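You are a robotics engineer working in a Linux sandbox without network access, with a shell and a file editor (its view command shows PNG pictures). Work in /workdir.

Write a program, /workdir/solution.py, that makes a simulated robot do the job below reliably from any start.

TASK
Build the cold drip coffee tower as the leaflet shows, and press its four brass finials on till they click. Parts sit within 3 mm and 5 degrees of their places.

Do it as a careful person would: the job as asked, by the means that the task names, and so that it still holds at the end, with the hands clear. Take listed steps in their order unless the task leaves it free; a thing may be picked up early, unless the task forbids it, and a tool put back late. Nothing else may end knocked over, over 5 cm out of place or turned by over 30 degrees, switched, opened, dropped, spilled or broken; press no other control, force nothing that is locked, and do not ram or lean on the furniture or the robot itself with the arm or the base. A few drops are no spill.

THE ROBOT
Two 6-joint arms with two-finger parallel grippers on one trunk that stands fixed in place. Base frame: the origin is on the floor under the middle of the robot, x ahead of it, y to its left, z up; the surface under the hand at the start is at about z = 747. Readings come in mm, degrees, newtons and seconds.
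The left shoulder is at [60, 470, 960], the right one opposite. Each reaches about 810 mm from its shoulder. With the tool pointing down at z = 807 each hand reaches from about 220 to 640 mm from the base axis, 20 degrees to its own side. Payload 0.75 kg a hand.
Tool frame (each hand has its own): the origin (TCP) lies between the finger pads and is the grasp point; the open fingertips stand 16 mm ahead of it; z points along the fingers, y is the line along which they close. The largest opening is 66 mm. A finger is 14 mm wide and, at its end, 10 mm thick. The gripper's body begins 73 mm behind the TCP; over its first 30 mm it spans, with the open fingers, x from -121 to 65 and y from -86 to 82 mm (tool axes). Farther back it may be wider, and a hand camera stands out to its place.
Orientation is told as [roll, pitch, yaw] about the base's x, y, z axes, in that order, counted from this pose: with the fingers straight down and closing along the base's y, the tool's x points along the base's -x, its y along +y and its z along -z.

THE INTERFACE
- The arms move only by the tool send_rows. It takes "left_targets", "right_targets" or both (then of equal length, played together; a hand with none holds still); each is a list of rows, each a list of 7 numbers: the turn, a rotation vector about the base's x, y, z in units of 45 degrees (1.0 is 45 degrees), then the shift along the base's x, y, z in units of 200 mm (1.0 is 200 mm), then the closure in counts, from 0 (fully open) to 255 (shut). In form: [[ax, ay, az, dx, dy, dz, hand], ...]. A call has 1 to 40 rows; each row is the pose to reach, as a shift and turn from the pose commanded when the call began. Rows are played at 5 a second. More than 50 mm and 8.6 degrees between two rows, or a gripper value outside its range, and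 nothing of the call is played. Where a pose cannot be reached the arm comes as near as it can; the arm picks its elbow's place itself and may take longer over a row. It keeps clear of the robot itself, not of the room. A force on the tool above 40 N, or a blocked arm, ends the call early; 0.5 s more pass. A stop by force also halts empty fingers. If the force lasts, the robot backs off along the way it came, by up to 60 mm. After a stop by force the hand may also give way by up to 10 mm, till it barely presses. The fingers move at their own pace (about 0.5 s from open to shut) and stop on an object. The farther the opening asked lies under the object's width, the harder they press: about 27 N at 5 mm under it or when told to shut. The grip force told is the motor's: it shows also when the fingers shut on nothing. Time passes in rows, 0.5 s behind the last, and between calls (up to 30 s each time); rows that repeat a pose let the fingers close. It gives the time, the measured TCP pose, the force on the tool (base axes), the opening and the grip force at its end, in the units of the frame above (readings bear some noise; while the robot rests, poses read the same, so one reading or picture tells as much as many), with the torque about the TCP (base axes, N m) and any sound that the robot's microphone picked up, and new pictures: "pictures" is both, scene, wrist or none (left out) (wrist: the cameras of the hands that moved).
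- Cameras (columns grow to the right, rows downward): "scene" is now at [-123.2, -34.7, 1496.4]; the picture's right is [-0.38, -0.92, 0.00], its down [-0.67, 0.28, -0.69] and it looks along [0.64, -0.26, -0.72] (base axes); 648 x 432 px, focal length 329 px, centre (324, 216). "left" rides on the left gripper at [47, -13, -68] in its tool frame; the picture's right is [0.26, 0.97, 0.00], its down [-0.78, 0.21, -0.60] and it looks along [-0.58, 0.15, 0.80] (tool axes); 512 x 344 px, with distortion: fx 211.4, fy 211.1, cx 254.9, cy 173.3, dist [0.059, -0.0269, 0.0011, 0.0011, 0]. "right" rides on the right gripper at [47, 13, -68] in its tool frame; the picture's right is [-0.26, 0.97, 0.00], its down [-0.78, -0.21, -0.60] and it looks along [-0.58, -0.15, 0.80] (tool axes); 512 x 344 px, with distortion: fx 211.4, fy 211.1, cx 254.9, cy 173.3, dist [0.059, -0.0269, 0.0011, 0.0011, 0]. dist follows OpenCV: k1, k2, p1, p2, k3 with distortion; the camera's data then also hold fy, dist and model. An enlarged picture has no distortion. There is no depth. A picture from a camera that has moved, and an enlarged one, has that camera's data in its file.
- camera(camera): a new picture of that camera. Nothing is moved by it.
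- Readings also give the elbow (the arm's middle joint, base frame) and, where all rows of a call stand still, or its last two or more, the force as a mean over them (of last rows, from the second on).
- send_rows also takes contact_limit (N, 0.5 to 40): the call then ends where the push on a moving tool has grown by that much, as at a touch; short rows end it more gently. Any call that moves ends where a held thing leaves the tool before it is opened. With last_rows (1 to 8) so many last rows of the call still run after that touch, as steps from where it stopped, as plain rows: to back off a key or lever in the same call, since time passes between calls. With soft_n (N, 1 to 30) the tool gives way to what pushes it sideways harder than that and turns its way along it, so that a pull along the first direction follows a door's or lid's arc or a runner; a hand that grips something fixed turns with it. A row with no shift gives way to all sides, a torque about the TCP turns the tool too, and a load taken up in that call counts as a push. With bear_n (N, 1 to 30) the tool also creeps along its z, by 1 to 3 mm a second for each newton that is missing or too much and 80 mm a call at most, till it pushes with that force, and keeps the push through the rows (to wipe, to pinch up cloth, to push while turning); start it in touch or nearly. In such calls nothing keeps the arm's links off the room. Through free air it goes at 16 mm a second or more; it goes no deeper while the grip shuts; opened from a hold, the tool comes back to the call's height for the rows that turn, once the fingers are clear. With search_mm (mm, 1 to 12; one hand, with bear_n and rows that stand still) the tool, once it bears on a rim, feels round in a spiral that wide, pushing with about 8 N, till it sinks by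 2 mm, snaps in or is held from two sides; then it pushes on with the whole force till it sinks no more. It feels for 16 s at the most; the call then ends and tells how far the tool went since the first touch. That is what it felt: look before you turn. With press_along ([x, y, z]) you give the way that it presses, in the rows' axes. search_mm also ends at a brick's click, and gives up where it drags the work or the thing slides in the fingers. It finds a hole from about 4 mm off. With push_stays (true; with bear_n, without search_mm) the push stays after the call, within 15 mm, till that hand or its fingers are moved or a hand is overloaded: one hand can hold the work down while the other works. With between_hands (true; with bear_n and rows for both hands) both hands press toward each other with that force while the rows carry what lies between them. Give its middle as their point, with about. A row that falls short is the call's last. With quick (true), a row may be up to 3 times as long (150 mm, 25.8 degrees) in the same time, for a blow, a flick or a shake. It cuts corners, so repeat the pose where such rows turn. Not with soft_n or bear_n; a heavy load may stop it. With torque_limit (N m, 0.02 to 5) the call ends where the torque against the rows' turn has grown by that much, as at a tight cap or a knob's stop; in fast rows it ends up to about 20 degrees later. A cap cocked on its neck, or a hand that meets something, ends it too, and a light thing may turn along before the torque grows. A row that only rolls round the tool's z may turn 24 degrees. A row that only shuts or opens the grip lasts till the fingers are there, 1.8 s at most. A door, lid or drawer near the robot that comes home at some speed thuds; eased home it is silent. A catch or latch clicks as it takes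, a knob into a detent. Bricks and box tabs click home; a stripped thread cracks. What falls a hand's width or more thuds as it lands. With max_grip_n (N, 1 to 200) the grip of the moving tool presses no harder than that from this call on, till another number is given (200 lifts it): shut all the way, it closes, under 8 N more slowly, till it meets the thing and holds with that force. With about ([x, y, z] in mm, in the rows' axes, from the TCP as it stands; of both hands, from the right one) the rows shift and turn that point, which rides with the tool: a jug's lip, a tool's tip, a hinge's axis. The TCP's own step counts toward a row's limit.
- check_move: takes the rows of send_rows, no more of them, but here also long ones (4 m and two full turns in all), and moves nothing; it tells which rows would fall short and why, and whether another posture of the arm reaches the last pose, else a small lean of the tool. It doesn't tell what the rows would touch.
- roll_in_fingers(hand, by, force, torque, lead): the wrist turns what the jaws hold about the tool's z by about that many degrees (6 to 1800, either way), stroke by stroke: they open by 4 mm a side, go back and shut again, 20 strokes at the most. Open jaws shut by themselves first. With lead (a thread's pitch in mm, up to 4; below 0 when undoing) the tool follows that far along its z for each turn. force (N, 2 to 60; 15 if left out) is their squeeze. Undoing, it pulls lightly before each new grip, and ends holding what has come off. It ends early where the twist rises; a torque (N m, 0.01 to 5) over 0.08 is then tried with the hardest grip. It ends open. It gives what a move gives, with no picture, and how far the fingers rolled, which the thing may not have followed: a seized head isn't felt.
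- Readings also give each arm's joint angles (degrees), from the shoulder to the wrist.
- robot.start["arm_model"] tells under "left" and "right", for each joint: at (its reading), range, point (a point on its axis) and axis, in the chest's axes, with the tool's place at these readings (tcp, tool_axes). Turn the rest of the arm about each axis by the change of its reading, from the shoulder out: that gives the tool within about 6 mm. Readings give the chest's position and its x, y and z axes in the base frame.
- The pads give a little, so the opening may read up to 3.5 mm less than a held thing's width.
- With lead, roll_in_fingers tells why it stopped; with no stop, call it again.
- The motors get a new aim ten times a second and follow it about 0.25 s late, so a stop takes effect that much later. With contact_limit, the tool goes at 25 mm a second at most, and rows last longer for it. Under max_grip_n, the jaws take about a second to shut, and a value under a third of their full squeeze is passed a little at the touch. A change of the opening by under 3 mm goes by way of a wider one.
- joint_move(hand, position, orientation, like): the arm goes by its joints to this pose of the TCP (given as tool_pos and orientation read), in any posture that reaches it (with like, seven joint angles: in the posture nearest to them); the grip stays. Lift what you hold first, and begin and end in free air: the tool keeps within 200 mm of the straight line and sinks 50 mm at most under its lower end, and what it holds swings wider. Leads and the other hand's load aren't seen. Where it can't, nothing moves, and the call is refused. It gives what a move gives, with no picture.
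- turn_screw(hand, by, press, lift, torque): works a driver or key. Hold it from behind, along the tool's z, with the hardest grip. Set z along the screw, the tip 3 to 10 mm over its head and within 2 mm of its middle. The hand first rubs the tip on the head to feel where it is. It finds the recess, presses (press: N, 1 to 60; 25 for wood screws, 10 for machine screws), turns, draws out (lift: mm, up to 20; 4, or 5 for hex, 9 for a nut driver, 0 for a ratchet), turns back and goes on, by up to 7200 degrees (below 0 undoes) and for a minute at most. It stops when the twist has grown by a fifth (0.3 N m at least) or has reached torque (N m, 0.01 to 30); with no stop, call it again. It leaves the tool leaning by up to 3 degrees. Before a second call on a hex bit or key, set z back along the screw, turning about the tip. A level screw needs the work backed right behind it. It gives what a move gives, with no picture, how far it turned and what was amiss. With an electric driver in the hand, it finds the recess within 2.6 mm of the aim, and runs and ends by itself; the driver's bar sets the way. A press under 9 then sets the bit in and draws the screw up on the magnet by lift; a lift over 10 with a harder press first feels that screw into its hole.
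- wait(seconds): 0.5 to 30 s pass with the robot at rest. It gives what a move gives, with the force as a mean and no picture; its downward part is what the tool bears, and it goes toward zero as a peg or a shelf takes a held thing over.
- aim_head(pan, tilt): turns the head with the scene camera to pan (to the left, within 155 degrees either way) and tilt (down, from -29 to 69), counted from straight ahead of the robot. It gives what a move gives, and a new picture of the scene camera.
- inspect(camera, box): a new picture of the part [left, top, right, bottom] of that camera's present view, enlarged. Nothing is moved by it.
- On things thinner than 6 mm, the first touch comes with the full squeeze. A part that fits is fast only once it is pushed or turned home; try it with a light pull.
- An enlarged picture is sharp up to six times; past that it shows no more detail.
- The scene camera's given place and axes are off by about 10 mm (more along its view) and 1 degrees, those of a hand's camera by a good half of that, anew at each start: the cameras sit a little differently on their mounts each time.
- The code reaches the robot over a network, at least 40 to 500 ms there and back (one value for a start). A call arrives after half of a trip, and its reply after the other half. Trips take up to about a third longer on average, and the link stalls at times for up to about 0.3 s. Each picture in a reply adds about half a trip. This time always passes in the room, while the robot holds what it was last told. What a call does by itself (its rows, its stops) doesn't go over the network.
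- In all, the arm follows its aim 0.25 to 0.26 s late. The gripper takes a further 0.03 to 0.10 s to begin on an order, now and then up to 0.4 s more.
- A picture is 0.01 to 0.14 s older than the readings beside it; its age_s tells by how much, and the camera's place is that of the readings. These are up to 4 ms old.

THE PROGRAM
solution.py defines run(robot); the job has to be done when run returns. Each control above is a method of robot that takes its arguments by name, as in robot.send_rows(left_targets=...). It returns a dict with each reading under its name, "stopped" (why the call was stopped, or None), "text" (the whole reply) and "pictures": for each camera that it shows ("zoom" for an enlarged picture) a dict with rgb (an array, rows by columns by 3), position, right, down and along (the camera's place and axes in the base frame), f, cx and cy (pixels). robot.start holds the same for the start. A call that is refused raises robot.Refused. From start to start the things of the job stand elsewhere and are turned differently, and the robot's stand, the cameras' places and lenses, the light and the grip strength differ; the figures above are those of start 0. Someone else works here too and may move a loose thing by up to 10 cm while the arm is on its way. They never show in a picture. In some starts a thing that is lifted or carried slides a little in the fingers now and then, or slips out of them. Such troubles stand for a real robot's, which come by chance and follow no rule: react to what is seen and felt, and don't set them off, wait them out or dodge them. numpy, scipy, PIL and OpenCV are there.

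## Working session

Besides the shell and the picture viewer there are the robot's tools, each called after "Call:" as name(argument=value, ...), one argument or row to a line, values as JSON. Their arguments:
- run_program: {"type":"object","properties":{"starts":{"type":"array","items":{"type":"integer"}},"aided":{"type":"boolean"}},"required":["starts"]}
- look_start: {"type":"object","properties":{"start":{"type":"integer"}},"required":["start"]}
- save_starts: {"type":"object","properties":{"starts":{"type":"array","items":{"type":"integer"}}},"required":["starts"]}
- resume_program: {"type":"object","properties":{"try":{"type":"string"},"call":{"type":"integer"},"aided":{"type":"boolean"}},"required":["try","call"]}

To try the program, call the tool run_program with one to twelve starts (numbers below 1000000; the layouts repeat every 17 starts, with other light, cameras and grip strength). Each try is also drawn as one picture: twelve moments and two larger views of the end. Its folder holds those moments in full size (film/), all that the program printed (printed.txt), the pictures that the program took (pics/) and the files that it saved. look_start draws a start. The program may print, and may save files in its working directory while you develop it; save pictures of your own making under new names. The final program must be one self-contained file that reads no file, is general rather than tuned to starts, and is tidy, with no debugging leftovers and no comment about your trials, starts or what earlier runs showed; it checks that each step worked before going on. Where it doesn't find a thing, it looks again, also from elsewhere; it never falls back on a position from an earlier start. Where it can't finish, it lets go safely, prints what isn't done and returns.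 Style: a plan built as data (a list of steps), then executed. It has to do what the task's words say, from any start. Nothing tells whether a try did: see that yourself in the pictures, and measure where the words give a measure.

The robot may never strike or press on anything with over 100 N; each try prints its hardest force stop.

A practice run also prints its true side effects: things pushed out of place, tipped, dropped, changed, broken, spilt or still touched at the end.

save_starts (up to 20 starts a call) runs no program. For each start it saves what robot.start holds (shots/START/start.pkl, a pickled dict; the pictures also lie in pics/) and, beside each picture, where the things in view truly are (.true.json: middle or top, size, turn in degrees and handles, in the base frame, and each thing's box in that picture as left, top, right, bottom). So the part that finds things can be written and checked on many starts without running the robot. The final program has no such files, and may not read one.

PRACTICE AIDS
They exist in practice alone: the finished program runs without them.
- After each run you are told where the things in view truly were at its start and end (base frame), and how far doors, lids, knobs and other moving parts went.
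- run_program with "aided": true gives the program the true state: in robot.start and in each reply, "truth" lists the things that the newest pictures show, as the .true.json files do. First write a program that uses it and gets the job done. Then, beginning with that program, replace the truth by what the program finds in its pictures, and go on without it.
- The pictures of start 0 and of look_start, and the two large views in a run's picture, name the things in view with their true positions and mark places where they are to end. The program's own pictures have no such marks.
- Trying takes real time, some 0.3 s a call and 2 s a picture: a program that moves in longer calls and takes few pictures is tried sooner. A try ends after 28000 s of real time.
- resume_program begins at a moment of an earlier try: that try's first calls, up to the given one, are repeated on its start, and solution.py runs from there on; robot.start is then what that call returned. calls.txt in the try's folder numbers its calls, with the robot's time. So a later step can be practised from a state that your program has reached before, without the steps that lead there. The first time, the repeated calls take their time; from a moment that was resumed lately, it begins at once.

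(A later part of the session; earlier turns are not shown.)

```bash
cd /workdir; cat src/30_view.py src/60_world.py
```

```text
# ---------------------------------------------------------------- pictures

Outline = namedtuple("Outline", "points pixels normals contrast")
Placed = namedtuple("Placed", "solids pose")
Sight = namedtuple("Sight", "view frame scene")
CONTRAST_WEIGHTS = np.array([0.5, 1.0, 1.0])


def log_colours(rgb):
    logs = np.log(rgb + np.float32(12))
    return np.stack([logs.mean(-1), logs[..., 0] - logs[..., 1], logs[..., 1] - logs[..., 2]], -1)


def sample(image, pixels):
    flat = pixels.reshape(len(pixels), -1, 2).astype(np.float32)
    values = cv2.remap(image, flat, None, cv2.INTER_LINEAR, borderMode=cv2.BORDER_REPLICATE)
    return values.reshape(pixels.shape[:-1] + image.shape[2:])


def cast(scene, eye, rays):
    """Distance, owner and expected colour of what each ray meets first."""
    depth = np.where(rays[:, 2] < 0, (TABLE - eye[2]) / np.minimum(rays[:, 2], -1e-6), 1e6)
    ground = eye + depth[:, None] * rays
    on_table = (abs(ground[:, 0] - 520) < 270) & (abs(ground[:, 1]) < 700)
    material, facing, owner = on_table.astype(int), np.ones(len(rays)), np.full(len(rays), -1)
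    for number, (solids, frame) in enumerate(scene):
        local_eye, local_rays = carry(inverse(frame), eye), rays @ frame[:3, :3]
        for solid in solids:
            middle = solid.corners.mean(0)
            towards = middle - local_eye
            near = towards @ towards - (local_rays @ towards) ** 2 < length(solid.corners - middle).max() ** 2
            if near.any():
                reach, up = solid.hit(local_eye, local_rays[near])
                first = reach < depth[near]
                which = np.flatnonzero(near)[first]
                depth[which] = reach[first]
                facing[which] = up[first] * frame[2, 2] + 0.7 * np.sqrt(abs(1 - up[first] ** 2)) * length(frame[2, :2])
                material[which], owner[which] = solid.material, number
    facing = np.maximum(facing, 0)[:, None]
    return depth, owner, PALETTE[material, 0] * facing + PALETTE[material, 1] * (1 - facing)


class View:
    """A picture with its lens, and the pose (right, down, along) that the robot gave for it."""

    def __init__(self, camera, picture):
        self.camera = camera
        self.given = pose(picture["position"], Rotation.from_matrix(
            np.transpose([picture["right"], picture["down"], picture["along"]])).as_matrix())
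        self.focal = np.array([picture["f"], picture.get("fy", picture["f"])])
        self.centre = np.array([picture["cx"], picture["cy"]]) - 0.5
        self.distortion = picture.get("dist")
        self.rgb = cv2.GaussianBlur(picture["rgb"].astype(np.float32), (0, 0), 0.6)
        self.size = np.array(self.rgb.shape[1::-1])
        self.blurred = {}

    def project(self, frame, points):
        return self.pixels(*carry(inverse(frame), points).T)

    def pixels(self, right, down, ahead):
        """Where points show that are given in the camera's own axes."""
        x, y = (values / np.maximum(ahead, 1e-3) for values in (right, down))
        if self.distortion is not None:
            k1, k2, p1, p2 = self.distortion[:4]
            square = np.minimum(x * x + y * y, 2.6)
            scale = 1 + k1 * square + k2 * square ** 2 + 2 * (p1 * np.clip(y, -2, 2) + p2 * np.clip(x, -2, 2))
            x, y = x * scale + p2 * square, y * scale + p1 * square
        return np.stack([x * self.focal[0] + self.centre[0], y * self.focal[1] + self.centre[1]], -1)

    def shows(self, pixels, margin=3):
        inside = (pixels > margin) & (pixels < self.size - 1 - margin)
        return inside[..., 0] & inside[..., 1]

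    def colours(self, blur):
        if blur not in self.blurred:
            self.blurred[blur] = cv2.GaussianBlur(log_colours(self.rgb), (0, 0), blur)
        return self.blurred[blur]

    def outlines(self, frame, scene, numbers, spacing=5.0):
        """For some things of a scene: the edges that should show, with the change of colour across each."""
        eye, parts = frame[:3, 3], []
        for number in numbers:
            solids, place = scene[number]
            step = spacing * length(place[:3, 3] - eye) / self.focal[0]
            for solid in solids:
                for points, directions in solid.edges(carry(inverse(place), eye), step):
                    parts.append((carry(place, points), directions @ place[:3, :3].T, np.full(len(points), number)))
        if not parts:
            return {}
        points, directions, owners = map(np.concatenate, zip(*parts))
        pixels = self.project(frame, points)
        inside = self.shows(pixels) & ((points - eye) @ frame[:3, 2] > 15)
        points, directions, owners, pixels = points[inside], directions[inside], owners[inside], pixels[inside]
        distance, rays = length(points - eye), unit(points - eye)
        across = unit(np.cross(rays, directions)) * 1.2 / self.focal[0]
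        normals = unit(self.project(frame, points + 0.01 * directions) - pixels)[:, ::-1] * (1, -1)
        aside = self.project(frame, eye + 100 * (rays + across)) - pixels
        normals *= np.sign((normals * aside).sum(1))[:, None]
        depth, owner, colour = (values.reshape(2, len(points), *values.shape[1:]) for values in
                                cast(scene, eye, unit(np.vstack([rays - across, rays + across]))))
        pixel = distance / self.focal[0]
        slack = np.where(owner == owners, 1.5 + 3 * pixel + np.sqrt(40 * pixel) * (owner[0] != owner[1]), 1 + 3 * pixel)
        contrast = colour[1] - colour[0]
        good = ((depth > distance - slack).all(0) & (owner == owners).any(0)
                & (length(contrast * CONTRAST_WEIGHTS) > 0.1))
        found = {number: good & (owners == number) for number in numbers}
        return {number: Outline(points[mine], pixels[mine], normals[mine], contrast[mine])
                for number, mine in found.items() if mine.sum() >= 5}

    def agreement(self, outline, pixels, blur):
        """From 0 to 1: how well the picture shows an outline at each of several placings (pixels) of it."""
        colours, aside = self.colours(blur), outline.normals * 1.5 * blur
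        change = (sample(colours, pixels + aside) - sample(colours, pixels - aside)) * CONTRAST_WEIGHTS
        return (likeness(change, outline.contrast * CONTRAST_WEIGHTS) * self.shows(pixels, 0)).mean(-1)

    def edge_offsets(self, outline, reach):
        """How far along its normal each edge of an outline truly lies, and how sure that is."""
        steps = np.arange(-reach - 2, reach + 2.1, 0.5)
        across = outline.pixels[:, None] + outline.normals[:, None] * steps[:, None]
        along = (outline.normals[:, ::-1] * (1, -1))[:, None]
        profile = sum(sample(self.rgb, across + k * along) for k in (-1, 0, 1)) / 3
        slope = length(profile[:, 4:-2] - profile[:, 2:-4])
        colours = log_colours(profile)
        change = (colours[:, 7:-1] - colours[:, 1:-7]) * CONTRAST_WEIGHTS
        peak = (slope[:, 1:-1] >= slope[:, 2:]) & (slope[:, 1:-1] > slope[:, :-2])
        merit = peak * np.maximum(likeness(change, (outline.contrast * CONTRAST_WEIGHTS)[:, None]), 0)
        steps = steps[4:-4]
        rows, best = np.arange(len(merit)), (merit * np.exp(-(steps / reach) ** 2)).argmax(1)
        before, at, after = (slope[rows, best + k] for k in range(3))
        fraction = np.clip((before - after) / np.minimum(before - 2 * at + after, -1e-6), -1, 1)
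        return steps[best] + 0.25 * fraction, merit[rows, best]


def likeness(change, expected):
    """Near 1 where a change of colour points the expected way and is at least half as large."""
    along = dot(change, expected) / length(expected)
    return np.clip(along / (0.5 * length(expected)), -0.3, 1) * np.abs(along) / (length(change) + 1e-6)


# ---------------------------------------------------------------- the robot in its room

HEAD_SPREAD = [10, 10, 15, 1.2, 1.2, 1.2]
MOUNT_SPREAD = [3.5, 3.5, 8, 0.5, 0.5, 0.5]
ON_TABLE = [25, 25, 0.3, 0.1, 0.1, 5]
IN_GROUP = [1.0, 1.0, 0.2, 0.4, 0.4, 1.5]
SEEN, GLIMPSED = 0.3, 0.21
FOREARM_SHAPE = [Turned("black", (0, -15), (30, -15), (30, FOREARM + 30), (0, FOREARM + 30))]
DECK = [block("black", (-200, 196), (-630, 630), (700, 840), plain=True),
        *[Turned("black", (0, 840), (120, 840), (120, 925), (0, 925), at=at[:2]) for at in SHOULDERS.values()]]


def middle(thing):
    corners = np.vstack([solid.corners for solid in thing.solids])
    return carry(thing.pose(), (corners.min(0) + corners.max(0)) / 2)


def top_of(thing):
    return corners_of([Placed(thing.solids, thing.pose())])[:, 2].max()


class World:
    """The hands, the cameras and the things on the table, as far as they are known."""

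    def __init__(self, robot):
        self.robot, self.belief = robot, Belief()
        self.hands = {name: Hand(name, self) for name in HANDS}
        self.lenses = {name: View(name, picture) for name, picture in robot.start["pictures"].items()}
        self.cameras = {name: Body(self.belief, inverse(hand.pose()) @ self.lenses[name].given, MOUNT_SPREAD, hand)
                        for name, hand in self.hands.items()}
        self.cameras["scene"] = Body(self.belief, self.lenses["scene"].given, HEAD_SPREAD)
        self.things, self.missing, self.failures, self.built, self.clicks = [], [], [], {}, 0

    def call(self, control, **arguments):
        try:
            reply = getattr(self.robot, control)(**arguments)
        except self.robot.Refused as refusal:
            raise Setback(f"{control} was refused: {refusal}") from None
        if "left_tool_pos" in reply:
            for hand in self.hands.values():
                hand.read(reply)
        self.clicks += "click" in reply["text"] or "snap" in reply["text"]
        return reply

    def all_of(self, kind):
        return [thing for thing in self.things if thing.kind == kind]

    def uses(self, thing):
        """Whether a thing is in the tower."""
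        return any(thing in parts for parts in self.built.values())

    def other(self, hand):
        return self.hands["left" if hand.name == "right" else "right"]

    def bodies(self):
        return [*self.things, *self.hands.values()]

    def scene(self, without=()):
        """All bodies but some, followed by the forearms and the deck that the arms stand on."""
        placed = [Placed(body.solids, body.pose()) for body in self.bodies() if body not in without]
        for hand in self.hands.values():
            if hand not in without:
                elbow, _, wrist = linkage(hand.name, hand.joints)[1][2:5]
                along = unit(elbow - wrist)
                across = unit(np.cross(Z, along))
                axes = np.transpose([across, np.cross(along, across), along])
                placed.append(Placed(FOREARM_SHAPE, pose(wrist, axes)))
        return placed + [Placed(DECK, pose())]

    def aim_head(self, pan, tilt):
        picture = self.call("aim_head", pan=pan, tilt=tilt)["pictures"]["scene"]
        self.lenses["scene"] = View("scene", picture)
        self.cameras["scene"].local = self.lenses["scene"].given
        return picture

    def picture(self, camera, point=None, radius=0):
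        """A new view; enlarged round a point, if one is given. None if that point is out of sight."""
        if point is None:
            return View(camera, self.call("camera", camera=camera)["pictures"][camera])
        lens, frame = self.lenses[camera], self.cameras[camera].pose()
        centre, depth = lens.project(frame, point), carry(inverse(frame), point)[2]
        if depth < 20 or not lens.shows(centre):
            return None
        half = np.clip(radius * lens.focal[1] / depth / lens.size[1], 1 / 12, 0.49) * lens.size
        centre = np.clip(centre, half, lens.size - half)
        box = np.round(np.r_[centre - half, centre + half]).astype(int).tolist()
        return View(camera, self.call("inspect", camera=camera, box=box)["pictures"]["zoom"])

    def sight(self, view, without=()):
        """A new view, with where it is taken from and all that is known to be around."""
        return Sight(view, self.cameras[view.camera].pose(), self.scene(without))

    def fit(self, view, body, needed=SEEN, rough=True):
        """Gives the quality with which a view shows a body, or None if it is hidden; learns from a good match."""
        camera = self.cameras[view.camera]
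        frame = camera.pose()
        centres = carry(body.pose(), [solid.corners.mean(0) for solid in body.solids])
        if not view.shows(view.project(frame, centres), -0.4 * view.size[0]).any():
            return None
        slopes = self.belief.slopes(body, camera)
        blur = np.hypot(0.1, 0.15 * length(body.pose()[:3, 3] - frame[:3, 3]) / view.focal[0])
        spread = slopes @ self.belief.covariance @ slopes.T + np.diag(np.square([blur] * 3 + [0.1] * 3))
        result = match(self.sight(view), self.bodies().index(body), spread, rough)
        if result is None:
            return None
        if result[0] > needed:
            self.belief.learn(slopes, spread, *result[1:])
        return result[0]

    def look(self, camera, bodies, needed=SEEN):
        """Takes a picture and fits some bodies to it, in their order. Gives the quality of each that is in sight."""
        view = self.picture(camera)
        qualities = {body: self.fit(view, body, needed) for body in bodies}
        return {body: quality for body, quality in qualities.items() if quality is not None}

    def near(self, point, radius):
        """The things round a point, the most telling ones first."""
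        things = [thing for thing in self.things if thing.kind not in ("leaflet", "rails") and thing not in self.missing
                  and length(middle(thing)[:2] - point[:2]) < radius]
        return sorted(things, key=lambda thing: -length(thing.solids[0].corners[:, :2]).max())

    def calibrate(self, hand):
        """Finds where a hand's camera sits, from its view of the fingers at several openings."""
        camera, shots = self.cameras[hand.name], []
        for opening in (8, 34, FULL_OPENING):
            hand.open_to(opening)
            shots.append((self.picture(hand.name), hand.opening))
        for blur, reach in ((3, 13), (1, 2.5)):
            span = np.linspace(-reach, reach, 15)
            offsets, frame = grid(span, span, 2 * span, [0], [0], [0]), camera.pose()
            merits = np.zeros(len(offsets))
            for view, opening in shots:
                outline = view.outlines(frame, [Placed(fingers(opening), hand.pose())], [0], 10)[0]
                merits += view.agreement(outline, displaced(view, frame, frame, outline.points, -offsets), blur)
            self.belief.mean[camera.own[:3]] += offsets[merits.argmax(), :3]
        camera.put(camera.pose(), [1, 1, 2.5] + MOUNT_SPREAD[3:], hand)
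        for view, hand.opening in shots:
            self.fit(view, hand)
```

```bash
cd /workdir; cat src/80_steps.py src/90_plan.py
```

```text
# ---------------------------------------------------------------- picking and placing

# A place for a part: what it then rides with, a function that tells its pose, how far the part slides in, how far
# above its rest it is let go because the fingers can't follow, and whether it must click.
Seat = namedtuple("Seat", "carrier pose entry fall clicks", defaults=[0, False])
NUDGED = np.array([1.0, 1.0, 0, 0, 0, 0.5])
SHAKEN = [0.3, 0.3, 0.05, 0.12, 0.12, 0.2]
RELEASED = np.array([2.0, 2.0, 2.0, 2.0, 2.0, 1.5])
SEATED = [0.8, 0.8, 0.3, 0.5, 0.5, 0.8]
SELF_STANDING = [kind for kind in GRIPS if kind not in ("jar", "needle")]
RIGHTS_ITSELF = {"filter": 38, "carafe": 28}  # from leans like these
CREEP = 0.25  # an arm that is held up slides outward by this share of the depth that it can't sink
SECOND_GUESSES = [(0, 0, 0), (0, 0, 0), (1.5, 0, 0), (-1.5, 0, 0), (0, 1.5, 0), (0, -1.5, 0)]


def seat_at(frame, entry=0, carrier=None):
    local = inverse(carrier.pose()) @ frame if carrier else frame
    return Seat(carrier, lambda: carrier.pose() @ local if carrier else local, entry)


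def misplacement(part, seat):
    """How far a part is from its seat: aside, above, and by how many degrees."""
    gap = inverse(seat.pose()) @ part.pose()
    yaw = abs((bearing(gap[:, 0]) + 45) % 90 - 45) if part.kind == "plate" else 0
    return length((part.pose() - seat.pose())[:2, 3]), (part.pose() - seat.pose())[2, 3], max(lean_of(gap), yaw)


def leeway(seat):
    """How far above its seat a part may seem to be, and yet be home rather than on the rim."""
    return np.clip(0.6 * seat.entry, 2.5, 4)


def is_home(part, seat):
    aside, above, lean = misplacement(part, seat)
    return aside < 4 and above < leeway(seat) and (lean < 5 or seat.clicks)


def centring(seat):
    """A shift within a seat's play that leads toward the place which the base sets, lest small offsets add up."""
    if seat.carrier is None or seat.carrier.kind != "base":
        return np.zeros(3)
    base = seat.carrier.pose()
    offsets = np.array([(0, 0), *PINS]) - carry(inverse(base), seat.pose()[:3, 3])[:2]
    offset = base[:3, :2] @ min(offsets, key=length) * (1, 1, 0)
    return unit(offset) * min(1.3 * length(offset), 2.0)


def miss(world, thing):
    world.missing.append(thing)
    raise Setback(f"the {thing.kind} is not where it was")


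def unsettle(world, holder):
    """A holder and what stands on it may have shifted within their play."""
    if holder:
        holder.loosen(holder.pose(), NUDGED * (0.3 if holder.kind == "base" else 1))
        for thing in world.things:
            if thing.parent is holder:
                thing.loosen(thing.pose(), SHAKEN)


def pick(world, move):
    """Comes down over a part, square to the way the fingers close and under the camera's eye, grips and lifts it."""
    hand, part, holder = move.hand, move.part, move.part.parent

    def goal(above=0.0):
        tool = part.pose() @ move.grasp
        return shifted(tool, above * unit(Z - tool[2, 1] * tool[:3, 1]))

    def confirm(qualities):
        if qualities.get(part, SEEN) < SEEN:
            part.loosen(part.pose(), [3, 3, 0.3, 1, 1, 1])
            if world.look(hand.name, [part], GLIMPSED).get(part, 0) < GLIMPSED:
                miss(world, holder if qualities.get(holder, 1) < SEEN / 2 else part)

    hand.open_to(move.jaw)
    clear = top_of(part) - goal()[2, 3] + 20
    travel(world, hand, hand.pose(joints=raised_to(hand, hand.reach(goal(clear)), goal(clear + 25)[2, 3])))
    confirm(look_round(world, hand, middle(part)))
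    hand.settle(goal(clear), across=1.0, upward=4)
    confirm(world.look(hand.name, [hand, part]))
    hand.settle(goal(clear), across=1.0, upward=4)
    hand.glide(goal(4))
    world.look(hand.name, [hand, part])
    for _ in range(3):
        hand.settle(goal(), across=0.8, upward=0.8, tries=4)
        hand.relax()
        if (gap := length((goal() - hand.pose())[:3, 3])) < 3.5:
            break
    if gap > 8:
        raise Setback(f"the fingers can't get at the {part.kind}")
    hand.close_on(move.grip.width)
    if abs(hand.opening - move.grip.width + 1.5) > 5:
        hand.open_to(move.jaw)
        miss(world, part)
    hand.take(part, move.grip)
    rise(hand, 60, False)
    unsettle(world, holder)
    hand.doubt_hold(0.5)
    world.look(hand.name, [part])


def press_home(world, hand, clicks):
    """Presses a held part down ever harder, till there is a click."""
    for force in (1, 3, 5, 7, 9, 11):
        if world.clicks == clicks and hand.force[2] < 30:
            hand.press(force, hand.held.pose()[:3, 3])


def insert(world, hand, seat, spin):
    """Lines a held part up over its seat and lowers it; where it lands on a rim, it is lifted and tried again."""
    part, clicks, hover = hand.held, world.clicks, seat.fall or 3

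    def goal(above, aside=(0, 0, 0)):
        return shifted(seat.pose() @ spin, above * Z + aside) @ inverse(part.pose()) @ hand.pose()

    def foot():
        return carry(inverse(hand.pose()), part.pose()[:3, 3])

    def height():
        return misplacement(part, seat)[1]

    def look(doubt):
        hand.doubt_hold(doubt)
        return look_closely(world, hand, part, seat.pose()[:3, 3])

    watched = seat.pose()[2, 3] + seat.entry
    stand_by(world, world.other(hand), watched, goal(seat.fall))
    travel(world, hand, goal(seat.entry + 20))
    stand_by(world, world.other(hand), watched, goal(seat.fall))
    qualities = look(1.5)
    if qualities[part] < SEEN and look(4)[part] < SEEN:
        raise Setback(f"the {part.kind} can't be seen in the fingers")
    landmarks = [quality for thing, quality in qualities.items() if seat.carrier in (thing, thing.parent)]
    if seat.carrier and max(landmarks, default=1) < SEEN:
        miss(world, seat.carrier)
    for aside in SECOND_GUESSES:
        hand.settle(goal(seat.entry + 8), foot(), 1.0, 3.0)
        look(0.2)
        hand.settle(goal(seat.entry + 3.5, aside), foot(), 0.5, 2.0)
        if not seat.clicks:
            hand.glide(goal(hover, aside), 15 + seat.entry / 4, False)
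            if height() < (hover + seat.entry) / 2 + 1:
                aside = centring(seat) if seat.entry > 2 * hover else aside
                hand.settle(goal(hover, aside), foot(), 0.6, 1.5, 3, False)
        for depth in () if seat.fall else (2, 6, 8):
            if height() > 1 and world.clicks == clicks:
                hand.glide(goal(-depth, aside + CREEP * depth * inward(hand.name, part.pose()[:3, 3])), 20, False)
        if seat.clicks and height() < seat.entry - 3:
            press_home(world, hand, clicks)
        if seat.clicks and world.clicks > clicks:
            if height() > 4:
                hand.glide(goal(0), 20, False)
            return
        unsettle(world, seat.carrier)
        look(0.7)
        if height() < leeway(seat) + 1.3 * seat.fall and not seat.clicks:
            return
        hand.relax()
        rise(hand, seat.entry + 12 - height(), False)
    raise Setback(f"the {part.kind} won't go in")


def sits_right(world, hand, part, seat):
    """Looks at a part that was let go: None if it is not seen in its seat, else whether it is home and level."""
    if look_closely(world, hand, part, middle(part))[part] < SEEN:
        return None
    return not seat.carrier or is_home(part, seat)


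def place(world, hand, seat):
    """Sets a held part into a seat, lets go, and checks how it sits."""
    part, release = hand.held, shifted(seat.pose(), seat.fall * Z)
    options = stances(hand, part.kind, release, inverse(part.pose()) @ hand.pose(), seat.entry - seat.fall + 20)
    if not options:
        raise Setback(f"the {part.kind} lies badly in the fingers")
    scene = world.scene([*world.hands.values(), part]) + [Placed(part.solids, seat.pose())]
    stance = roomiest(hand, options, hand.grip, scene)
    spin = inverse(release) @ (options[0] if stance.frame is None else stance).frame
    insert(world, hand, seat, spin)
    if not seat.fall:
        hand.relax()
    hand.open_to(hand.grip.width + 5 if seat.fall or stance.frame is None else stance.jaw)
    hand.held = None
    part.put(seat.pose() @ spin, RELEASED, seat.carrier)
    rise(hand, top_of(part) - hand.pose()[2, 3] + 40 + seat.fall)
    unsettle(world, seat.carrier)
    if not sits_right(world, hand, part, seat):
        stand_by(world, hand, top_of(part))
        part.put(seat.pose() @ spin, 2 * RELEASED, seat.carrier)
        verdict = sits_right(world, hand, part, seat)
        if verdict is None:
            miss(world, part)
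        if not verdict:
            raise Setback(f"the {part.kind} does not sit right")
    if seat.carrier:
        part.assume(seat.pose() @ spin, SEATED)


def recover(world):
    """After a setback: lets things come to rest, notes what has slipped out, and gives the hands room."""
    world.call("wait", seconds=2)
    for hand in world.hands.values():
        if hand.held and hand.opening < 3:
            print(f"The {hand.held.kind} has slipped out.")
            hand.held.put(hand.held.pose(), ON_TABLE)
            world.missing.append(hand.held)
            hand.held = None
        points = carry(hand.pose(), gripper_skin(hand.name, round(hand.opening))[0])
        if room(points, world.scene([*world.hands.values(), hand.held, *world.missing])).min() < 20:
            rise(hand, 45, False)
        if hand.flipped():
            rise(hand, 100, False)
        hand.jump(hand.reach(hand.pose()) if hand.flipped() else hand.joints)


def transfer(world, move):
    """Picks a part up and sets it into its seat; if that fails twice, it goes back where it was."""
    hand, part = move.hand, move.part
    home = seat_at(part.pose(), move.seat.entry if part.parent else 0, part.parent)
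    stand_by(world, world.other(hand), move.seat.pose()[2, 3] + move.seat.entry, part.pose() @ move.grasp)
    world.failures.append(move)
    pick(world, move)
    for seat in (move.seat, move.seat, home):
        try:
            find_missing(world)
            place(world, hand, seat)
            if seat is move.seat:
                world.failures.clear()
            return seat is move.seat
        except Setback as setback:
            if not hand.held or hand.opening < 3 or seat is home:
                raise
            print(f"Setback: {setback}.")
            recover(world)


def free_places(world, part, rest):
    """Handy poses on the table for a part in some rest, best first: roomy, and neither at it nor at the tower."""
    tower = world.all_of("base")[0].pose()[:3, 3]
    spots = grid(range(300 if upright(rest) else 340, 520, 20), tower[1] + np.arange(-340, 341, 20), [TABLE])
    points = spots[:, None] + carry(rest, skin(part.solids, 20))
    free = room(points.reshape(-1, 3), world.scene([*world.hands.values(), part]), 0).reshape(len(spots), -1).min(1)
    way = length(spots - part.pose()[:3, 3])
    costs = way / 10 - free + 100 * (length(spots - tower) < 170) + 100 * (way < 60)
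    finds = [Find(-cost, shifted(rest, spot)) for cost, spot in zip(costs[free > 20], spots[free > 20])]
    return [find.pose for find in distinct(finds, 65)[:18]]


def places_aside(world, part):
    """Where a part may be left for a while: standing if it can, else tilted so that it rights itself, else lying."""
    if part.kind in SELF_STANDING:
        yield from free_places(world, part, pose())
    for yaw in (35, -35) if part.kind in RIGHTS_ITSELF and not upright(part.pose()) else ():
        yield from free_places(world, part, pose(turn=yaw * Z) @ fallen(part, RIGHTS_ITSELF[part.kind]))[:3]
    for yaw in (0, 70, -70, 180) if part.kind in FALLEN else ():
        yield from free_places(world, part, pose(turn=yaw * Z) @ fallen(part, FALLEN[part.kind][0]))[:3]
    if lean_of(part.pose()) > 150:
        yield from free_places(world, part, fallen(part, 180))


def ease(world, part, absent=()):
    """What it costs to grasp a part and to set it down again just there."""
    move = plan_move(world, [part], [seat_at(part.pose())], absent)
    return move.cost if move else np.inf


def plan_aside(world, part, seats=()):
    """A move that takes a part to a free place, if possible to one from which some seats can be reached; or None."""
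    first, imagined = None, copy.copy(part)
    for place in places_aside(world, part) if ease(world, part) < np.inf else ():
        if move := plan_move(world, [part], [seat_at(place)]):
            first, imagined.pose = first or move, move.seat.pose
            if not seats or not upright(place):
                break
            if plan_move(world, [imagined], seats, [part]):
                return move
    return first


def in_the_way(world, part):
    """The few loose things, if any, whose absence would make a part clearly easier to grasp."""
    loose = [thing for thing in world.near(middle(part), 180)
             if thing.kind in SELF_STANDING and thing is not part and not world.uses(thing)]
    nearest = sorted(loose, key=lambda thing: length(middle(thing) - middle(part)))[:4]
    groups = [group for count in range(3) for group in itertools.combinations(nearest, count)]
    return min(groups, key=lambda group: ease(world, part, group) + 3 * len(group))


def set_aside(world, part, seats=()):
    """Takes a part to a free place, for a better grasp from there or to have it out of the way."""
    move = plan_aside(world, part, seats)
    if move is None:
        raise Setback(f"no way was found to grasp the {part.kind}")
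    return transfer(world, move)


def put_down(world, hand):
    """Lowers what a hand can't get rid of otherwise onto a free place, and lets go there."""
    part = hand.held
    if part is None:
        return
    hand.doubt_hold(4)
    world.look(hand.name, [part])
    grasp = inverse(part.pose()) @ hand.pose()
    options = (stances(hand, part.kind, place, grasp, 50) for place in places_aside(world, part))
    for stance, *_ in itertools.islice(filter(None, options), 1):
        tool = hand.pose(joints=stance.joints)
        travel(world, hand, shifted(tool, 40 * Z))
        hand.glide(shifted(tool, -2 * Z), 20, False)
        hand.relax()
        hand.open_to(FULL_OPENING)
        hand.held = None
        part.put(stance.frame, ASKEW)
        rise(hand, top_of(part) - tool[2, 3] + 40)


# ---------------------------------------------------------------- the plan

# A step of the leaflet: its part, the earlier step whose parts carry it, the points on each of those where it rests,
# and how far below such a point the part's own foot lies; the rest is as for a seat. A plate lies across all supports.
Step = namedtuple("Step", "name part on points sink entry fall clicks", defaults=[0, False])
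PLAN = [
    Step("carafe", "carafe", "base", [(0, 0, BASE_TOP)], sink=0, entry=4),
    Step("long pillars", "long pillar", "base", [(*at, BASE_TOP) for at in PINS], sink=0, entry=15.2),
    Step("lower plate", "plate", "long pillars", [(0, 0, LONG)], sink=0, entry=25.5),
    Step("coffee chamber", "chamber", "lower plate", [(0, 0, PLATE)], sink=44.5, entry=44.5),
    Step("filter", "filter", "coffee chamber", [(0, 0, 21.6)], sink=0, entry=52.4, fall=18),
    Step("short pillars", "short pillar", "long pillars", [(0, 0, LONG + PLATE)], sink=0, entry=15.5),
    Step("upper plate", "plate", "short pillars", [(0, 0, SHORT)], sink=0, entry=18.5),
    Step("finials", "finial", "short pillars", [(0, 0, SHORT + PLATE)], sink=0, entry=8.5, clicks=True),
    Step("water jar", "jar", "upper plate", [(0, 0, PLATE)], sink=32, entry=32),
    Step("lid", "lid", "water jar", [(0, 0, 92)], sink=7, entry=7),
    Step("needle", "needle", "lid", [(0, 0, 26)], sink=91.4, entry=91.4),
]
SPARE_TRIES, AWKWARD = 9, 10


def seat_across(base, supports, point, step):
    def locate():
        points = np.array([carry(support.pose(), point) for support in supports])
        spokes = (points - points.mean(0)) @ base.pose()[:3, :3] @ (1, 1j, 0)
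        yaw = np.angle(-(spokes ** 4).sum(), deg=True) / 4 if len(points) > 1 else 0
        return pose(points.mean(0) - step.sink * Z, base.pose()[:3, :3] @ rotation(yaw * Z))

    return Seat(base, locate, step.entry, step.fall, step.clicks)


def free_seats(world, step):
    supports, done = world.built[step.on], world.built.setdefault(step.name, [])
    groups = [supports] if step.part == "plate" else [[support] for support in supports]
    seats = [seat_across(world.built["base"][0], group, point, step) for group in groups for point in step.points]
    return [seat for seat in seats if all(misplacement(part, seat)[0] > 20 for part in done)]


def loose_parts(world, step):
    return [part for part in world.all_of(step.part) if not world.uses(part)]


def shut_in(world):
    """Rehearses the plan in thought, and tells which small parts it would find no good grasp for when they are due."""
    trial, blocked = copy.deepcopy(world, {id(world.robot): None}), []
    for step in PLAN if not lacking(world) else ():
        while (parts := loose_parts(trial, step)) and (seats := free_seats(trial, step)):
            part, seat = parts[0], seats[0]
            if step.part in ("chamber", "filter", "finial", "lid"):
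                move = plan_move(trial, parts, seats)
                part, seat = (move.part, move.seat) if move else (part, seat)
                if not move or move.cost > AWKWARD:
                    blocked.append(world.things[trial.things.index(part)])
            part.put(seat.pose(), SEATED, seat.carrier)
            trial.built[step.name].append(part)
    return blocked


def bring(world, step):
    """Takes one more part of a step toward its seat. Tells whether that completes the step."""
    parts, seats = loose_parts(world, step), free_seats(world, step)
    if not seats:
        return True
    if not parts:
        for hand in world.hands.values():
            park(world, hand)
        survey(world)
        find_hidden(world)
        raise Setback(f"a {step.part} had not been found")
    for part, seat in itertools.product(parts, seats):
        if is_home(part, seat) and not seat.clicks:
            part.put(part.pose(), SEATED, seat.carrier)
            world.built[step.name].append(part)
            return False
        if length(part.pose()[:3, 3] - seat.pose()[:3, 3]) < 30:
            parts, seats = [part], [seat]
    moves = (plan_move(world, parts, choice) for choice in [seats] + [[seat] for seat in seats[:-1]])
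    move = next(filter(None, moves), None)
    blockers = in_the_way(world, move.part if move else parts[0]) if not move or move.cost > AWKWARD else ()
    if detour := next(filter(None, (plan_aside(world, thing) for thing in blockers)), None):
        transfer(world, detour)
    elif move is None:
        set_aside(world, parts[0], seats[:1])
    elif transfer(world, move):
        world.built[step.name].append(move.part)
    return not free_seats(world, step)


def persist(world, tries, action, *arguments):
    """Repeats an action till it tells that it is done, recovering from setbacks."""
    upset = False
    for _ in range(tries):
        try:
            if upset:
                recover(world)
            for hand in world.hands.values():
                put_down(world, hand)
            find_missing(world)
            upset = False
            if action(world, *arguments):
                return
        except Setback as setback:
            print(f"Setback: {setback}.")
            upset = True
    raise Setback("there were too many setbacks")


def prepare(world):
    """Gets the arms out of the picture, finds the kit, and moves parts away that the tower would shut in."""
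    for hand in world.hands.values():
        rise(hand, 1010 - hand.pose()[2, 3], False)
        hand.jump(joints_for(hand.name, parking(hand)))
    survey(world)
    world.built["base"] = world.all_of("base")
    if not world.built["base"]:
        raise Setback("the tower's base was not found")
    learn_arms(world)
    find_hidden(world)
    for part in shut_in(world):
        with contextlib.suppress(Setback):
            persist(world, 3, set_aside, part)


def run(robot):
    cv2.setNumThreads(1)
    world, to_do = World(robot), list(PLAN)
    try:
        prepare(world)
        while to_do:
            persist(world, len(free_seats(world, to_do[0])) + SPARE_TRIES, bring, to_do[0])
            to_do.pop(0)
        print("The tower is built.")
    except Setback as setback:
        print(f"Giving up, as {setback}. Not done: {', '.join(step.name for step in to_do)}.")
    for hand in world.hands.values():
        with contextlib.suppress(Setback):
            put_down(world, hand)
            park(world, hand)
```

```bash
cd /workdir; cat src/50_hand.py dbg.py; ls runs/039_start228 runs/039_start228/pics | head -60; cat runs/039_start228/calls.txt | tail -12 | cut -c1-250
```

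```text
# ---------------------------------------------------------------- moving a hand

ARM_SPREAD = [1.0, 0.4, 0.4, 2.8, 2.0, 3.0, 5.0, 4.0, 2.0]
WOBBLE = [0.35, 0.35, 0.35, 0.08, 0.08, 0.08]
STIFFNESS = np.radians([55.0, 110, 210, 10, 37, 10])
SAG = np.array([0, -1.2, -0.55, 0, -0.1, 0])
FRICTION = np.array([0.11, 1.0, 0.36, 0.12, 0.17, 0.12])
FINE_STRIDE, FULL_OPENING, PAD_X = 8.0, 66.0, 3.5


class Setback(Exception):
    """A step did not go as planned."""


class Hand:
    """An arm as the belief sees it (joint offsets, a shifted shoulder, a local wobble), and how to steer it."""

    def __init__(self, name, world):
        self.name, self.world, self.belief = name, world, world.belief
        self.own = self.belief.add(ARM_SPREAD + WOBBLE)
        self.corrections = list(self.own)
        self.joints = None
        self.read(world.robot.start)
        self.command = linkage(name, self.joints)[0]
        self.closure, self.held, self.grip, self.housing = 0, None, None, housing(name)
        self.sag, self.friction, self.ways = SAG, FRICTION, np.zeros(6)

    def read(self, reply):
        joints = np.array(reply[self.name + "_joint angles"])[[0, 1, 3, 4, 5, 6]]
        joints = joints * ((-1, 1, 1, -1, 1, -1) if self.name == "left" else 1)
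        turn = Rotation.from_euler("xyz", reply[self.name + "_orientation"], degrees=True).as_matrix() @ TOOL_DOWN
        gap = difference(pose(reply[self.name + "_tool_pos"], turn), linkage(self.name, joints)[0])
        slopes = jacobian(self.name, joints)
        joints = joints + np.linalg.solve(slopes.T @ slopes + 0.3 * np.eye(6), slopes.T @ gap)
        if self.joints is not None:
            self.belief.fade(self.own[9:], np.exp(-length(joints - self.joints) / 25), WOBBLE)
        self.joints, self.opening = joints, reply[self.name + "_grip_width"]
        self.force = np.array(reply[self.name + "_contact_force"])

    @property
    def solids(self):
        return fingers(self.opening) + self.housing

    def pose(self, values=None, joints=None):
        values = (self.belief.mean if values is None else values)[self.own]
        tool = linkage(self.name, (self.joints if joints is None else joints) + values[:6])[0]
        return shifted(tool, values[6:9]) @ pose(values[9:12], values[12:])

    def joints_at(self, tool):
        """What the joints read when the tool truly has a pose; None if it can't have it."""
        values = self.belief.mean[self.own]
        joints = joints_for(self.name, shifted(tool @ inverse(pose(values[9:12], values[12:])), -values[6:9]))
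        return None if joints is None else joints - values[:6]

    def load(self, joints):
        """The share of their usual sag and friction that the joints have in a posture."""
        reach = length((linkage(self.name, joints)[1][4] - SHOULDERS[self.name])[:2])
        return np.array([1, 0.1 + reach / 470, 1, 1, 1, 1])

    def aim(self, joints, ways=0):
        """The joint command that ends at some joints, for joints going backward (-1), nowhere (0) or forward (1)."""
        return joints + (self.sag + self.friction * ways) * self.load(joints)

    def send(self, commands, stride=FINE_STRIDE, **options):
        """Plays joint commands in rows no longer than a stride; long rows scatter, so the last ones are held."""
        poses = [self.command]
        for command in commands:
            last, step = poses[-1], difference(linkage(self.name, command)[0], poses[-1])
            count = int(max(length(step[:3]) / stride, length(step[3:]) / 8)) + 1
            poses += [moved(last, step * (row + 1) / count) for row in range(count)]
        poses += poses[-1:] * 3
        for first in range(1, len(poses), 40):
            steps = [difference(goal, self.command) for goal in poses[first:first + 40]]
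            reply = self.play(steps, **options)
            self.command = moved(self.command, steps[-1])
            if reply["stopped"]:
                self.command = linkage(self.name, self.aim(self.joints))[0]
                raise Setback(f"the {self.name} arm was stopped: {reply['stopped']}")
        return reply

    def play(self, steps, **options):
        rows = [[*(step[3:] / 45).tolist(), *(step[:3] / 200).tolist(), self.closure] for step in steps]
        return self.world.call("send_rows", **{self.name + "_targets": rows}, **options)

    def follow(self, path, stride=FINE_STRIDE, free=True):
        """Goes through postures; in free air it learns the joints' sag and friction from where it ends."""
        path = self.cross_over(path, stride, free)
        leverage, anchor, commands = length(jacobian(self.name, path[-1]).T), self.joints, []
        self.ways = 0.5 * np.sign(self.ways)
        for joints in path:
            moving = abs(joints - anchor) * leverage > 0.25
            self.ways, anchor = np.where(moving, np.sign(joints - anchor), self.ways), np.where(moving, joints, anchor)
            commands.append(self.aim(joints, self.ways))
        self.send(commands, stride)
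        if free:
            if length((self.pose(joints=path[-1]) - self.pose())[:3, 3] * (1, 1, 0.6)) > 20 or self.flipped():
                self.jump(self.joints)
                raise Setback(f"something is in the way of the {self.name} arm")
            miss = np.clip(path[-1] - self.joints, -0.6, 0.6) / self.load(path[-1]) * (abs(self.ways) == 1)
            self.sag = np.clip(self.sag + 0.25 * miss, SAG - 1.2, SAG + 1.2)
            self.friction = np.clip(self.friction + 0.07 * miss * self.ways, 0.6 * FRICTION, 1.6 * FRICTION)

    def cross_over(self, path, stride, free):
        """Rows can't be trusted through the wrist's straight position, so the joints lead there. Gives the rest."""
        pitches = np.array(path)[:, 4] * np.sign(self.joints[4])
        if pitches.min() > 0:
            return path
        crossing, bent = (pitches <= 0).argmax(), np.flatnonzero(abs(pitches) > 6)
        before, after = max(bent[bent < crossing], default=-1), min(bent[bent >= crossing], default=len(path) - 1)
        if before >= 0:
            self.follow(path[:before + 1], stride, free)
        self.jump(path[after])
        return self.cross_over(path[after + 1:], stride, free) if path[after + 1:] else path[-1:]

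    def flipped(self):
        """Whether the forearm has rolled over, as it may when the wrist passes through its straight position."""
        return abs(self.joints[3]) > 100

    def reach(self, tool):
        joints = self.joints_at(tool)
        if joints is None:
            raise Setback(f"the {self.name} arm can't reach that far")
        return joints

    def glide(self, goal, speed=35, free=True):
        """Takes the tool straight to a pose, at a speed in mm a second."""
        start = self.pose()
        step = difference(goal, start)
        count = int(max(length(step[:3]), 4 * length(step[3:])) / speed * 5) + 1
        path = [self.reach(moved(start, step * (row + 1) / count)) for row in range(count)]
        self.follow(path, max(FINE_STRIDE, speed / 4), free)

    def slopes_at(self, point):
        """The shift of a point that rides with the tool, and the tool's turn, for each degree of each joint."""
        slopes = jacobian(self.name, self.joints)
        slopes[:3] += np.cross(np.radians(slopes[3:].T), point - self.pose()[:3, 3]).T
        return slopes

    def settle(self, goal, point=(0, 0, 0), across=0.5, upward=2.0, tries=5, free=True):
        """Nudges the tool till a point that rides with it is where it would be with the tool at a goal.

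        The wrist makes up for small reversals of the shoulder and elbow, which their friction would spoil.
        """
        for _ in range(tries):
            miss = carry(goal, point) - carry(self.pose(), point)
            if length(miss[:2]) < across and abs(miss[2]) < upward and length(difference(goal, self.pose())[3:]) < 1.2:
                return
            step, still = self.reach(goal) - self.joints, np.zeros(6, bool)
            slopes = self.slopes_at(carry(self.pose(), point)) / np.array([0.2, 0.2, upward, 0.8, 0.8, 0.8])[:, None]
            wanted = slopes @ step
            for _ in range(2):
                still |= (step * self.ways < 0) & (abs(step) < (0, 0.5, 0.6, 0, 0, 0))
                trial = np.linalg.lstsq(slopes * ~still, wanted, rcond=None)[0]
                step = trial if length(slopes @ trial - wanted) < 1 else step
            count = int(length(miss) / 5) + 1
            self.follow(list(self.joints + np.linspace(0, step, count + 1)[1:]), free=free)

    def press(self, force, point):
        """Bears straight down at a point that is in touch with something firm, by bending each joint as that needs."""
        drops = -self.slopes_at(point)[2]
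        bends = np.degrees(drops) * force / 1000 / STIFFNESS
        self.send([self.aim(self.joints, np.sign(drops) * (abs(drops) > 0.5)) + bends])

    def relax(self):
        """Lets the arm stay where it is, pushing on nothing."""
        self.ways = 0.4 * np.sign(self.ways)
        self.send([self.aim(self.joints, self.ways)])

    def open_to(self, opening):
        self.closure = int(np.clip(round(255 * (1 - opening / FULL_OPENING)), 0, 255))
        return self.play([np.zeros(6)] * 3)

    def close_on(self, width):
        """Closes slowly till the fingers meet a part of about that width, then squeezes."""
        openings = [*np.arange(self.opening - 4, width - 6, -4), 0, 0, 0]
        rows = [[0] * 6 + [int(255 * (1 - opening / FULL_OPENING))] for opening in openings]
        self.closure = 255
        self.world.call("send_rows", **{self.name + "_targets": rows})

    def take(self, part, grip):
        """From now on a part rides with the tool."""
        self.held, self.grip = part, grip
        part.put(part.pose(), [1.0, 1.0, 0.7, 1.0, 1.0, 1.0], self)

    def doubt_hold(self, share=1.0):
        """What is held may have slid and swung between the pads."""
        self.held.loosen(self.pose() @ pose((PAD_X, 0, 9)), share * np.array([2.0, 0.4, 2.0, 0.8, 2.5, 0.8]))

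    def jump(self, joints):
        """Goes by the joints through free air, which also makes the commanded pose known exactly."""
        command = linkage(self.name, self.aim(joints))[0]
        like = np.insert(joints * ((-1, 1, 1, -1, 1, -1) if self.name == "left" else 1), 2, 0)
        self.world.call("joint_move", hand=self.name, position=command[:3, 3].tolist(), like=like.tolist(),
                        orientation=Rotation.from_matrix(command[:3, :3] @ TOOL_DOWN).as_euler("xyz", True).tolist())
        self.command, self.ways = command, np.zeros(6)



# ================= development logging =================
import os, time, pickle, traceback
np.set_printoptions(precision=1, suppress=True, linewidth=200)
os.makedirs('ov', exist_ok=True)
_LOG = open('log.txt', 'w'); _S = dict(n=0, k=0, t=0, w=None, fits=[])
def L(*a): print(*a, file=_LOG, flush=True)
_call = World.call
def call(self, control, **k):
    _S['w'] = self
    try: r = _call(self, control, **k)
    except Setback as e: L('REFUSED', e); raise
    _S['n'] += 1; _S['t'] = r.get('t', _S['t'])
    if 'left_tool_pos' in r:
        hs = [h for h in HANDS if h + '_targets' in k or k.get('hand') == h]
        extra = [l for l in r['text'].split('\n') if not l.startswith(('t:', 'left', 'right', 'chest', 'head', 'truth'))]
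        L(f"#{_S['n']} t{_S['t']:.0f} {control[:4]}", *[f"{h[0]} x{len(k.get(h + '_targets', []))} p{self.hands[h].pose()[:3, 3]} F{self.hands[h].force} g{self.hands[h].opening} {r[h + '_grasp_force']}" for h in hs], r['stopped'] or '', str(extra)[:200] if extra else '')
    if r.get('truth'): _S['truth'] = r['truth']
    return r
World.call = call
_D = []
_send = Hand.send
def send(self, commands, *a, **o):
    q0 = self.joints.copy(); t0 = _S['t']; c0 = self.command.copy()
    r = _send(self, commands, *a, **o)
    _D.append(dict(n=_S['n'], hand=self.name, q0=q0, q=self.joints.copy(), c0=c0, cs=np.array(commands), t=_S['t'], F=self.force, T=r[self.name + '_ft_torque'], held=self.held and self.held.kind, path=_S.pop('path', None), free=_S.pop('free', None), ways=self.ways.copy(), sag=self.sag.copy()))
    return r
Hand.send = send
_follow = Hand.follow
def follow(self, path, stride=FINE_STRIDE, free=True):
    _S['path'], _S['free'] = np.array(path), free
    return _follow(self, path, stride, free)
Hand.follow = follow
_fit = World.fit
def fit(self, view, body, needed=SEEN, rough=True):
    before = inverse(self.cameras[view.camera].pose()) @ body.pose()
    q = _fit(self, view, body, needed, rough)
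    if q is not None and needed < 9:
        d = inverse(before) @ inverse(self.cameras[view.camera].pose()) @ body.pose()
        view.__dict__.setdefault('fits', []).append((body, q, length(d[:3, 3]), length(turn_of(d))))
    return q
World.fit = fit
_picture = World.picture
def _flush(self):
    for v in _S.pop('views', []):
        fits = getattr(v, 'fits', [])
        if not fits: continue
        k = 2 if v.size[0] < 700 else 1
        im = cv2.resize(v.rgb[:, :, ::-1].clip(0, 255).astype(np.uint8), None, fx=k, fy=k, interpolation=cv2.INTER_CUBIC)
        B = self.bodies(); fr = self.cameras[v.camera].pose()
        for o in v.outlines(fr, self.scene(), [B.index(f[0]) for f in fits if f[0] in B], 8).values():
            off, wt = v.edge_offsets(o, 2)
            for p, a, b in zip(o.pixels, off, wt): cv2.circle(im, tuple(int(x) for x in ((p + .5) * k - .5) * 16), 22, (0, 255, 0) if b > .3 and abs(a) < 1 else (0, 0, 255), -1, cv2.LINE_AA, 4)
        cv2.imwrite(f"ov/{v.n:04d}_{v.camera}.jpg", im, [1, 88])
        L(f"  [{v.n}] {v.camera} f{v.focal[0]:.0f}:", ' '.join(f"{getattr(b, 'kind', 'hand')[:5].strip()} {q:.2f}/{d:.1f}/{a:.1f}" for b, q, d, a in fits))
def picture(self, *a):
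    v = _picture(self, *a)
    if v is not None: v.n = _S['n']; _S.setdefault('views', []).append(v)
    return v
World.picture = picture
_look = World.look
def look(self, *a):
    r = _look(self, *a); _flush(self); return r
World.look = look
def _wrap(name, info=lambda *a: ''):
    f = globals()[name]
    def g(*a, **k):
        L(f">> {name} {info(*a)} (cpu {time.process_time():.0f})")
        try: return f(*a, **k)
        except Setback as e: L('!! Setback in', name, e); raise
        finally: _flush(_S['w'])
    globals()[name] = g
import sys, types, io, resource
class _P(pickle.Pickler):
    def persistent_id(self, o):
        if o is _S['w'].robot: return 'robot'
        if isinstance(o, type) and globals().get(o.__name__) is o and o.__module__ == __name__: return 'class ' + o.__name__
    def reducer_override(self, o):
        if isinstance(o, World): o = copy.copy(o); o.failures = []
        if type(o).__module__ == __name__ and not isinstance(o, (type, tuple)):
            d = dict(o.__dict__)
            if isinstance(o, View): d['rgb'] = None; d['blurred'] = {}
            return (object.__new__, (type(o),), d)
        return NotImplemented
def _snap(w):
    _P(open(f"state_{_S['n']:04d}.pkl", 'wb')).dump(w); return ''
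def _load(path, robot):
    class U(pickle.Unpickler):
        def persistent_load(self, p): return robot if p == 'robot' else globals()[p[6:]]
    w = U(open(path, 'rb')).load()
    for t in w.things: t.solids = SHAPES[t.kind]
    w.failures = []
    return w
def RESUME(path):
    global prepare
    World.__init__ = lambda self, robot: setattr(self, 'robot', robot)
    def prepare(world):
        w = _load('/workdir/runs/' + path, world.robot); world.__dict__ = w.__dict__; _S['w'] = world; _S['n'] = int(path[-8:-4])
        for h in world.hands.values(): h.world = world
_wrap('bring', lambda w, s: s.name + _snap(w))
_wrap('find_again', lambda w, t: t.kind + _snap(w))
_wrap('in_the_way', lambda w, t: t.kind)
_wrap('find_hidden')
_wrap('set_aside', lambda w, t, *a: t.kind + _snap(w))
_wrap('pick', lambda w, m: f"{m.part.kind} {m.hand.name} tilt {180 - lean_of(m.grasp):.0f} h {m.grip.floor} jaw {m.jaw} cost {m.cost:.1f} at {m.part.pose()[:3, 3]}")
_wrap('place', lambda w, h, s: _S.update(seat=s) or f"{h.held.kind} seat {s.pose()[:3, 3]}")
_las = look_closely
def look_closely(world, hand, part, point):
    r = _las(world, hand, part, point); p = part.pose(); _flush(world)
    L(f"  == {'held' if hand.held else 'FREE'} {part.kind} q{r.get(part, -1):.2f} part-seat {(p - _S['seat'].pose())[:3, 3]} lean {lean_of(p):.1f} corr {world.belief.mean[part.own]}"); return r
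_search = search
def search(*a, **k):
    r = _search(*a, **k)
    if not _S.get('quiet'): L('  search', a[0].view.camera, ' '.join(f'{f.merit:.2f}{f.pose[:2, 3].round()}' for f in r[:5]))
    return r
def _tell(p): return f"{p[:3, 3].round()}L{lean_of(p):.0f}"
_guesses = guesses
def guesses(world, sight, *a):
    _S['quiet'] = 1; r = _guesses(world, sight, *a); _S['quiet'] = 0
    L(f'  guesses [{sight.view.n}]', sight.view.camera, ' '.join(f'{f.merit:.2f}{_tell(f.pose)}' for f in r[:5]), f'(cpu {time.process_time():.0f})'); return r
_joint = joint_merit
def joint_merit(sights, family, place):
    r = _joint(sights, family, place); L(f'    joint {r:.2f}', _tell(place)); return r
_pin = pin_down
def pin_down(world, family, point):
    L('>> pin_down', point); r = _pin(world, family, point); _flush(world); L('  == pinned', r, _tell(family[0].pose())); return r
_run = run
def run(robot):
    try: _run(robot)
    except Exception as e: print(traceback.format_exc()[-400:] if not isinstance(e, Setback) else f'END {e}'); L(traceback.format_exc())
    w = _S['w']; _snap(w); pickle.dump(_D, open('moves.pkl', 'wb')); print('calls', _S['n'], 't', _S['t'], 'cpu', round(time.process_time()), 'MB', resource.getrusage(0).ru_maxrss // 1024)
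    for h in w.hands.values(): L(h.name, 'offsets', w.belief.mean[h.own[:9]], 'sag', h.sag.round(2).tolist(), h.friction.round(2).tolist())
runs/039_start228:
calls.txt
film
film.png
log.txt
moves.pkl
ov
pics
printed.txt
solution.py
state_0016.pkl

runs/039_start228/pics:
000_left.json
000_left.png
000_right.json
000_right.png
000_scene.json
000_scene.png
006_scene.json
006_scene.png
007_zoom.json
007_zoom.png
008_zoom.json
008_zoom.png
009_zoom.json
009_zoom.png
010_zoom.json
010_zoom.png
014_left.json
014_left.png
016_left.json
016_left.png
019_left.json
019_left.png
5 9.9 s aim_head
6 10.1 s inspect
7 10.3 s inspect
8 10.5 s inspect
9 10.7 s inspect
10 44.4 s send_rows
11 46.0 s send_rows
12 46.1 s camera
13 47.6 s send_rows
14 47.8 s camera
15 50.1 s send_rows
16 50.2 s camera
```

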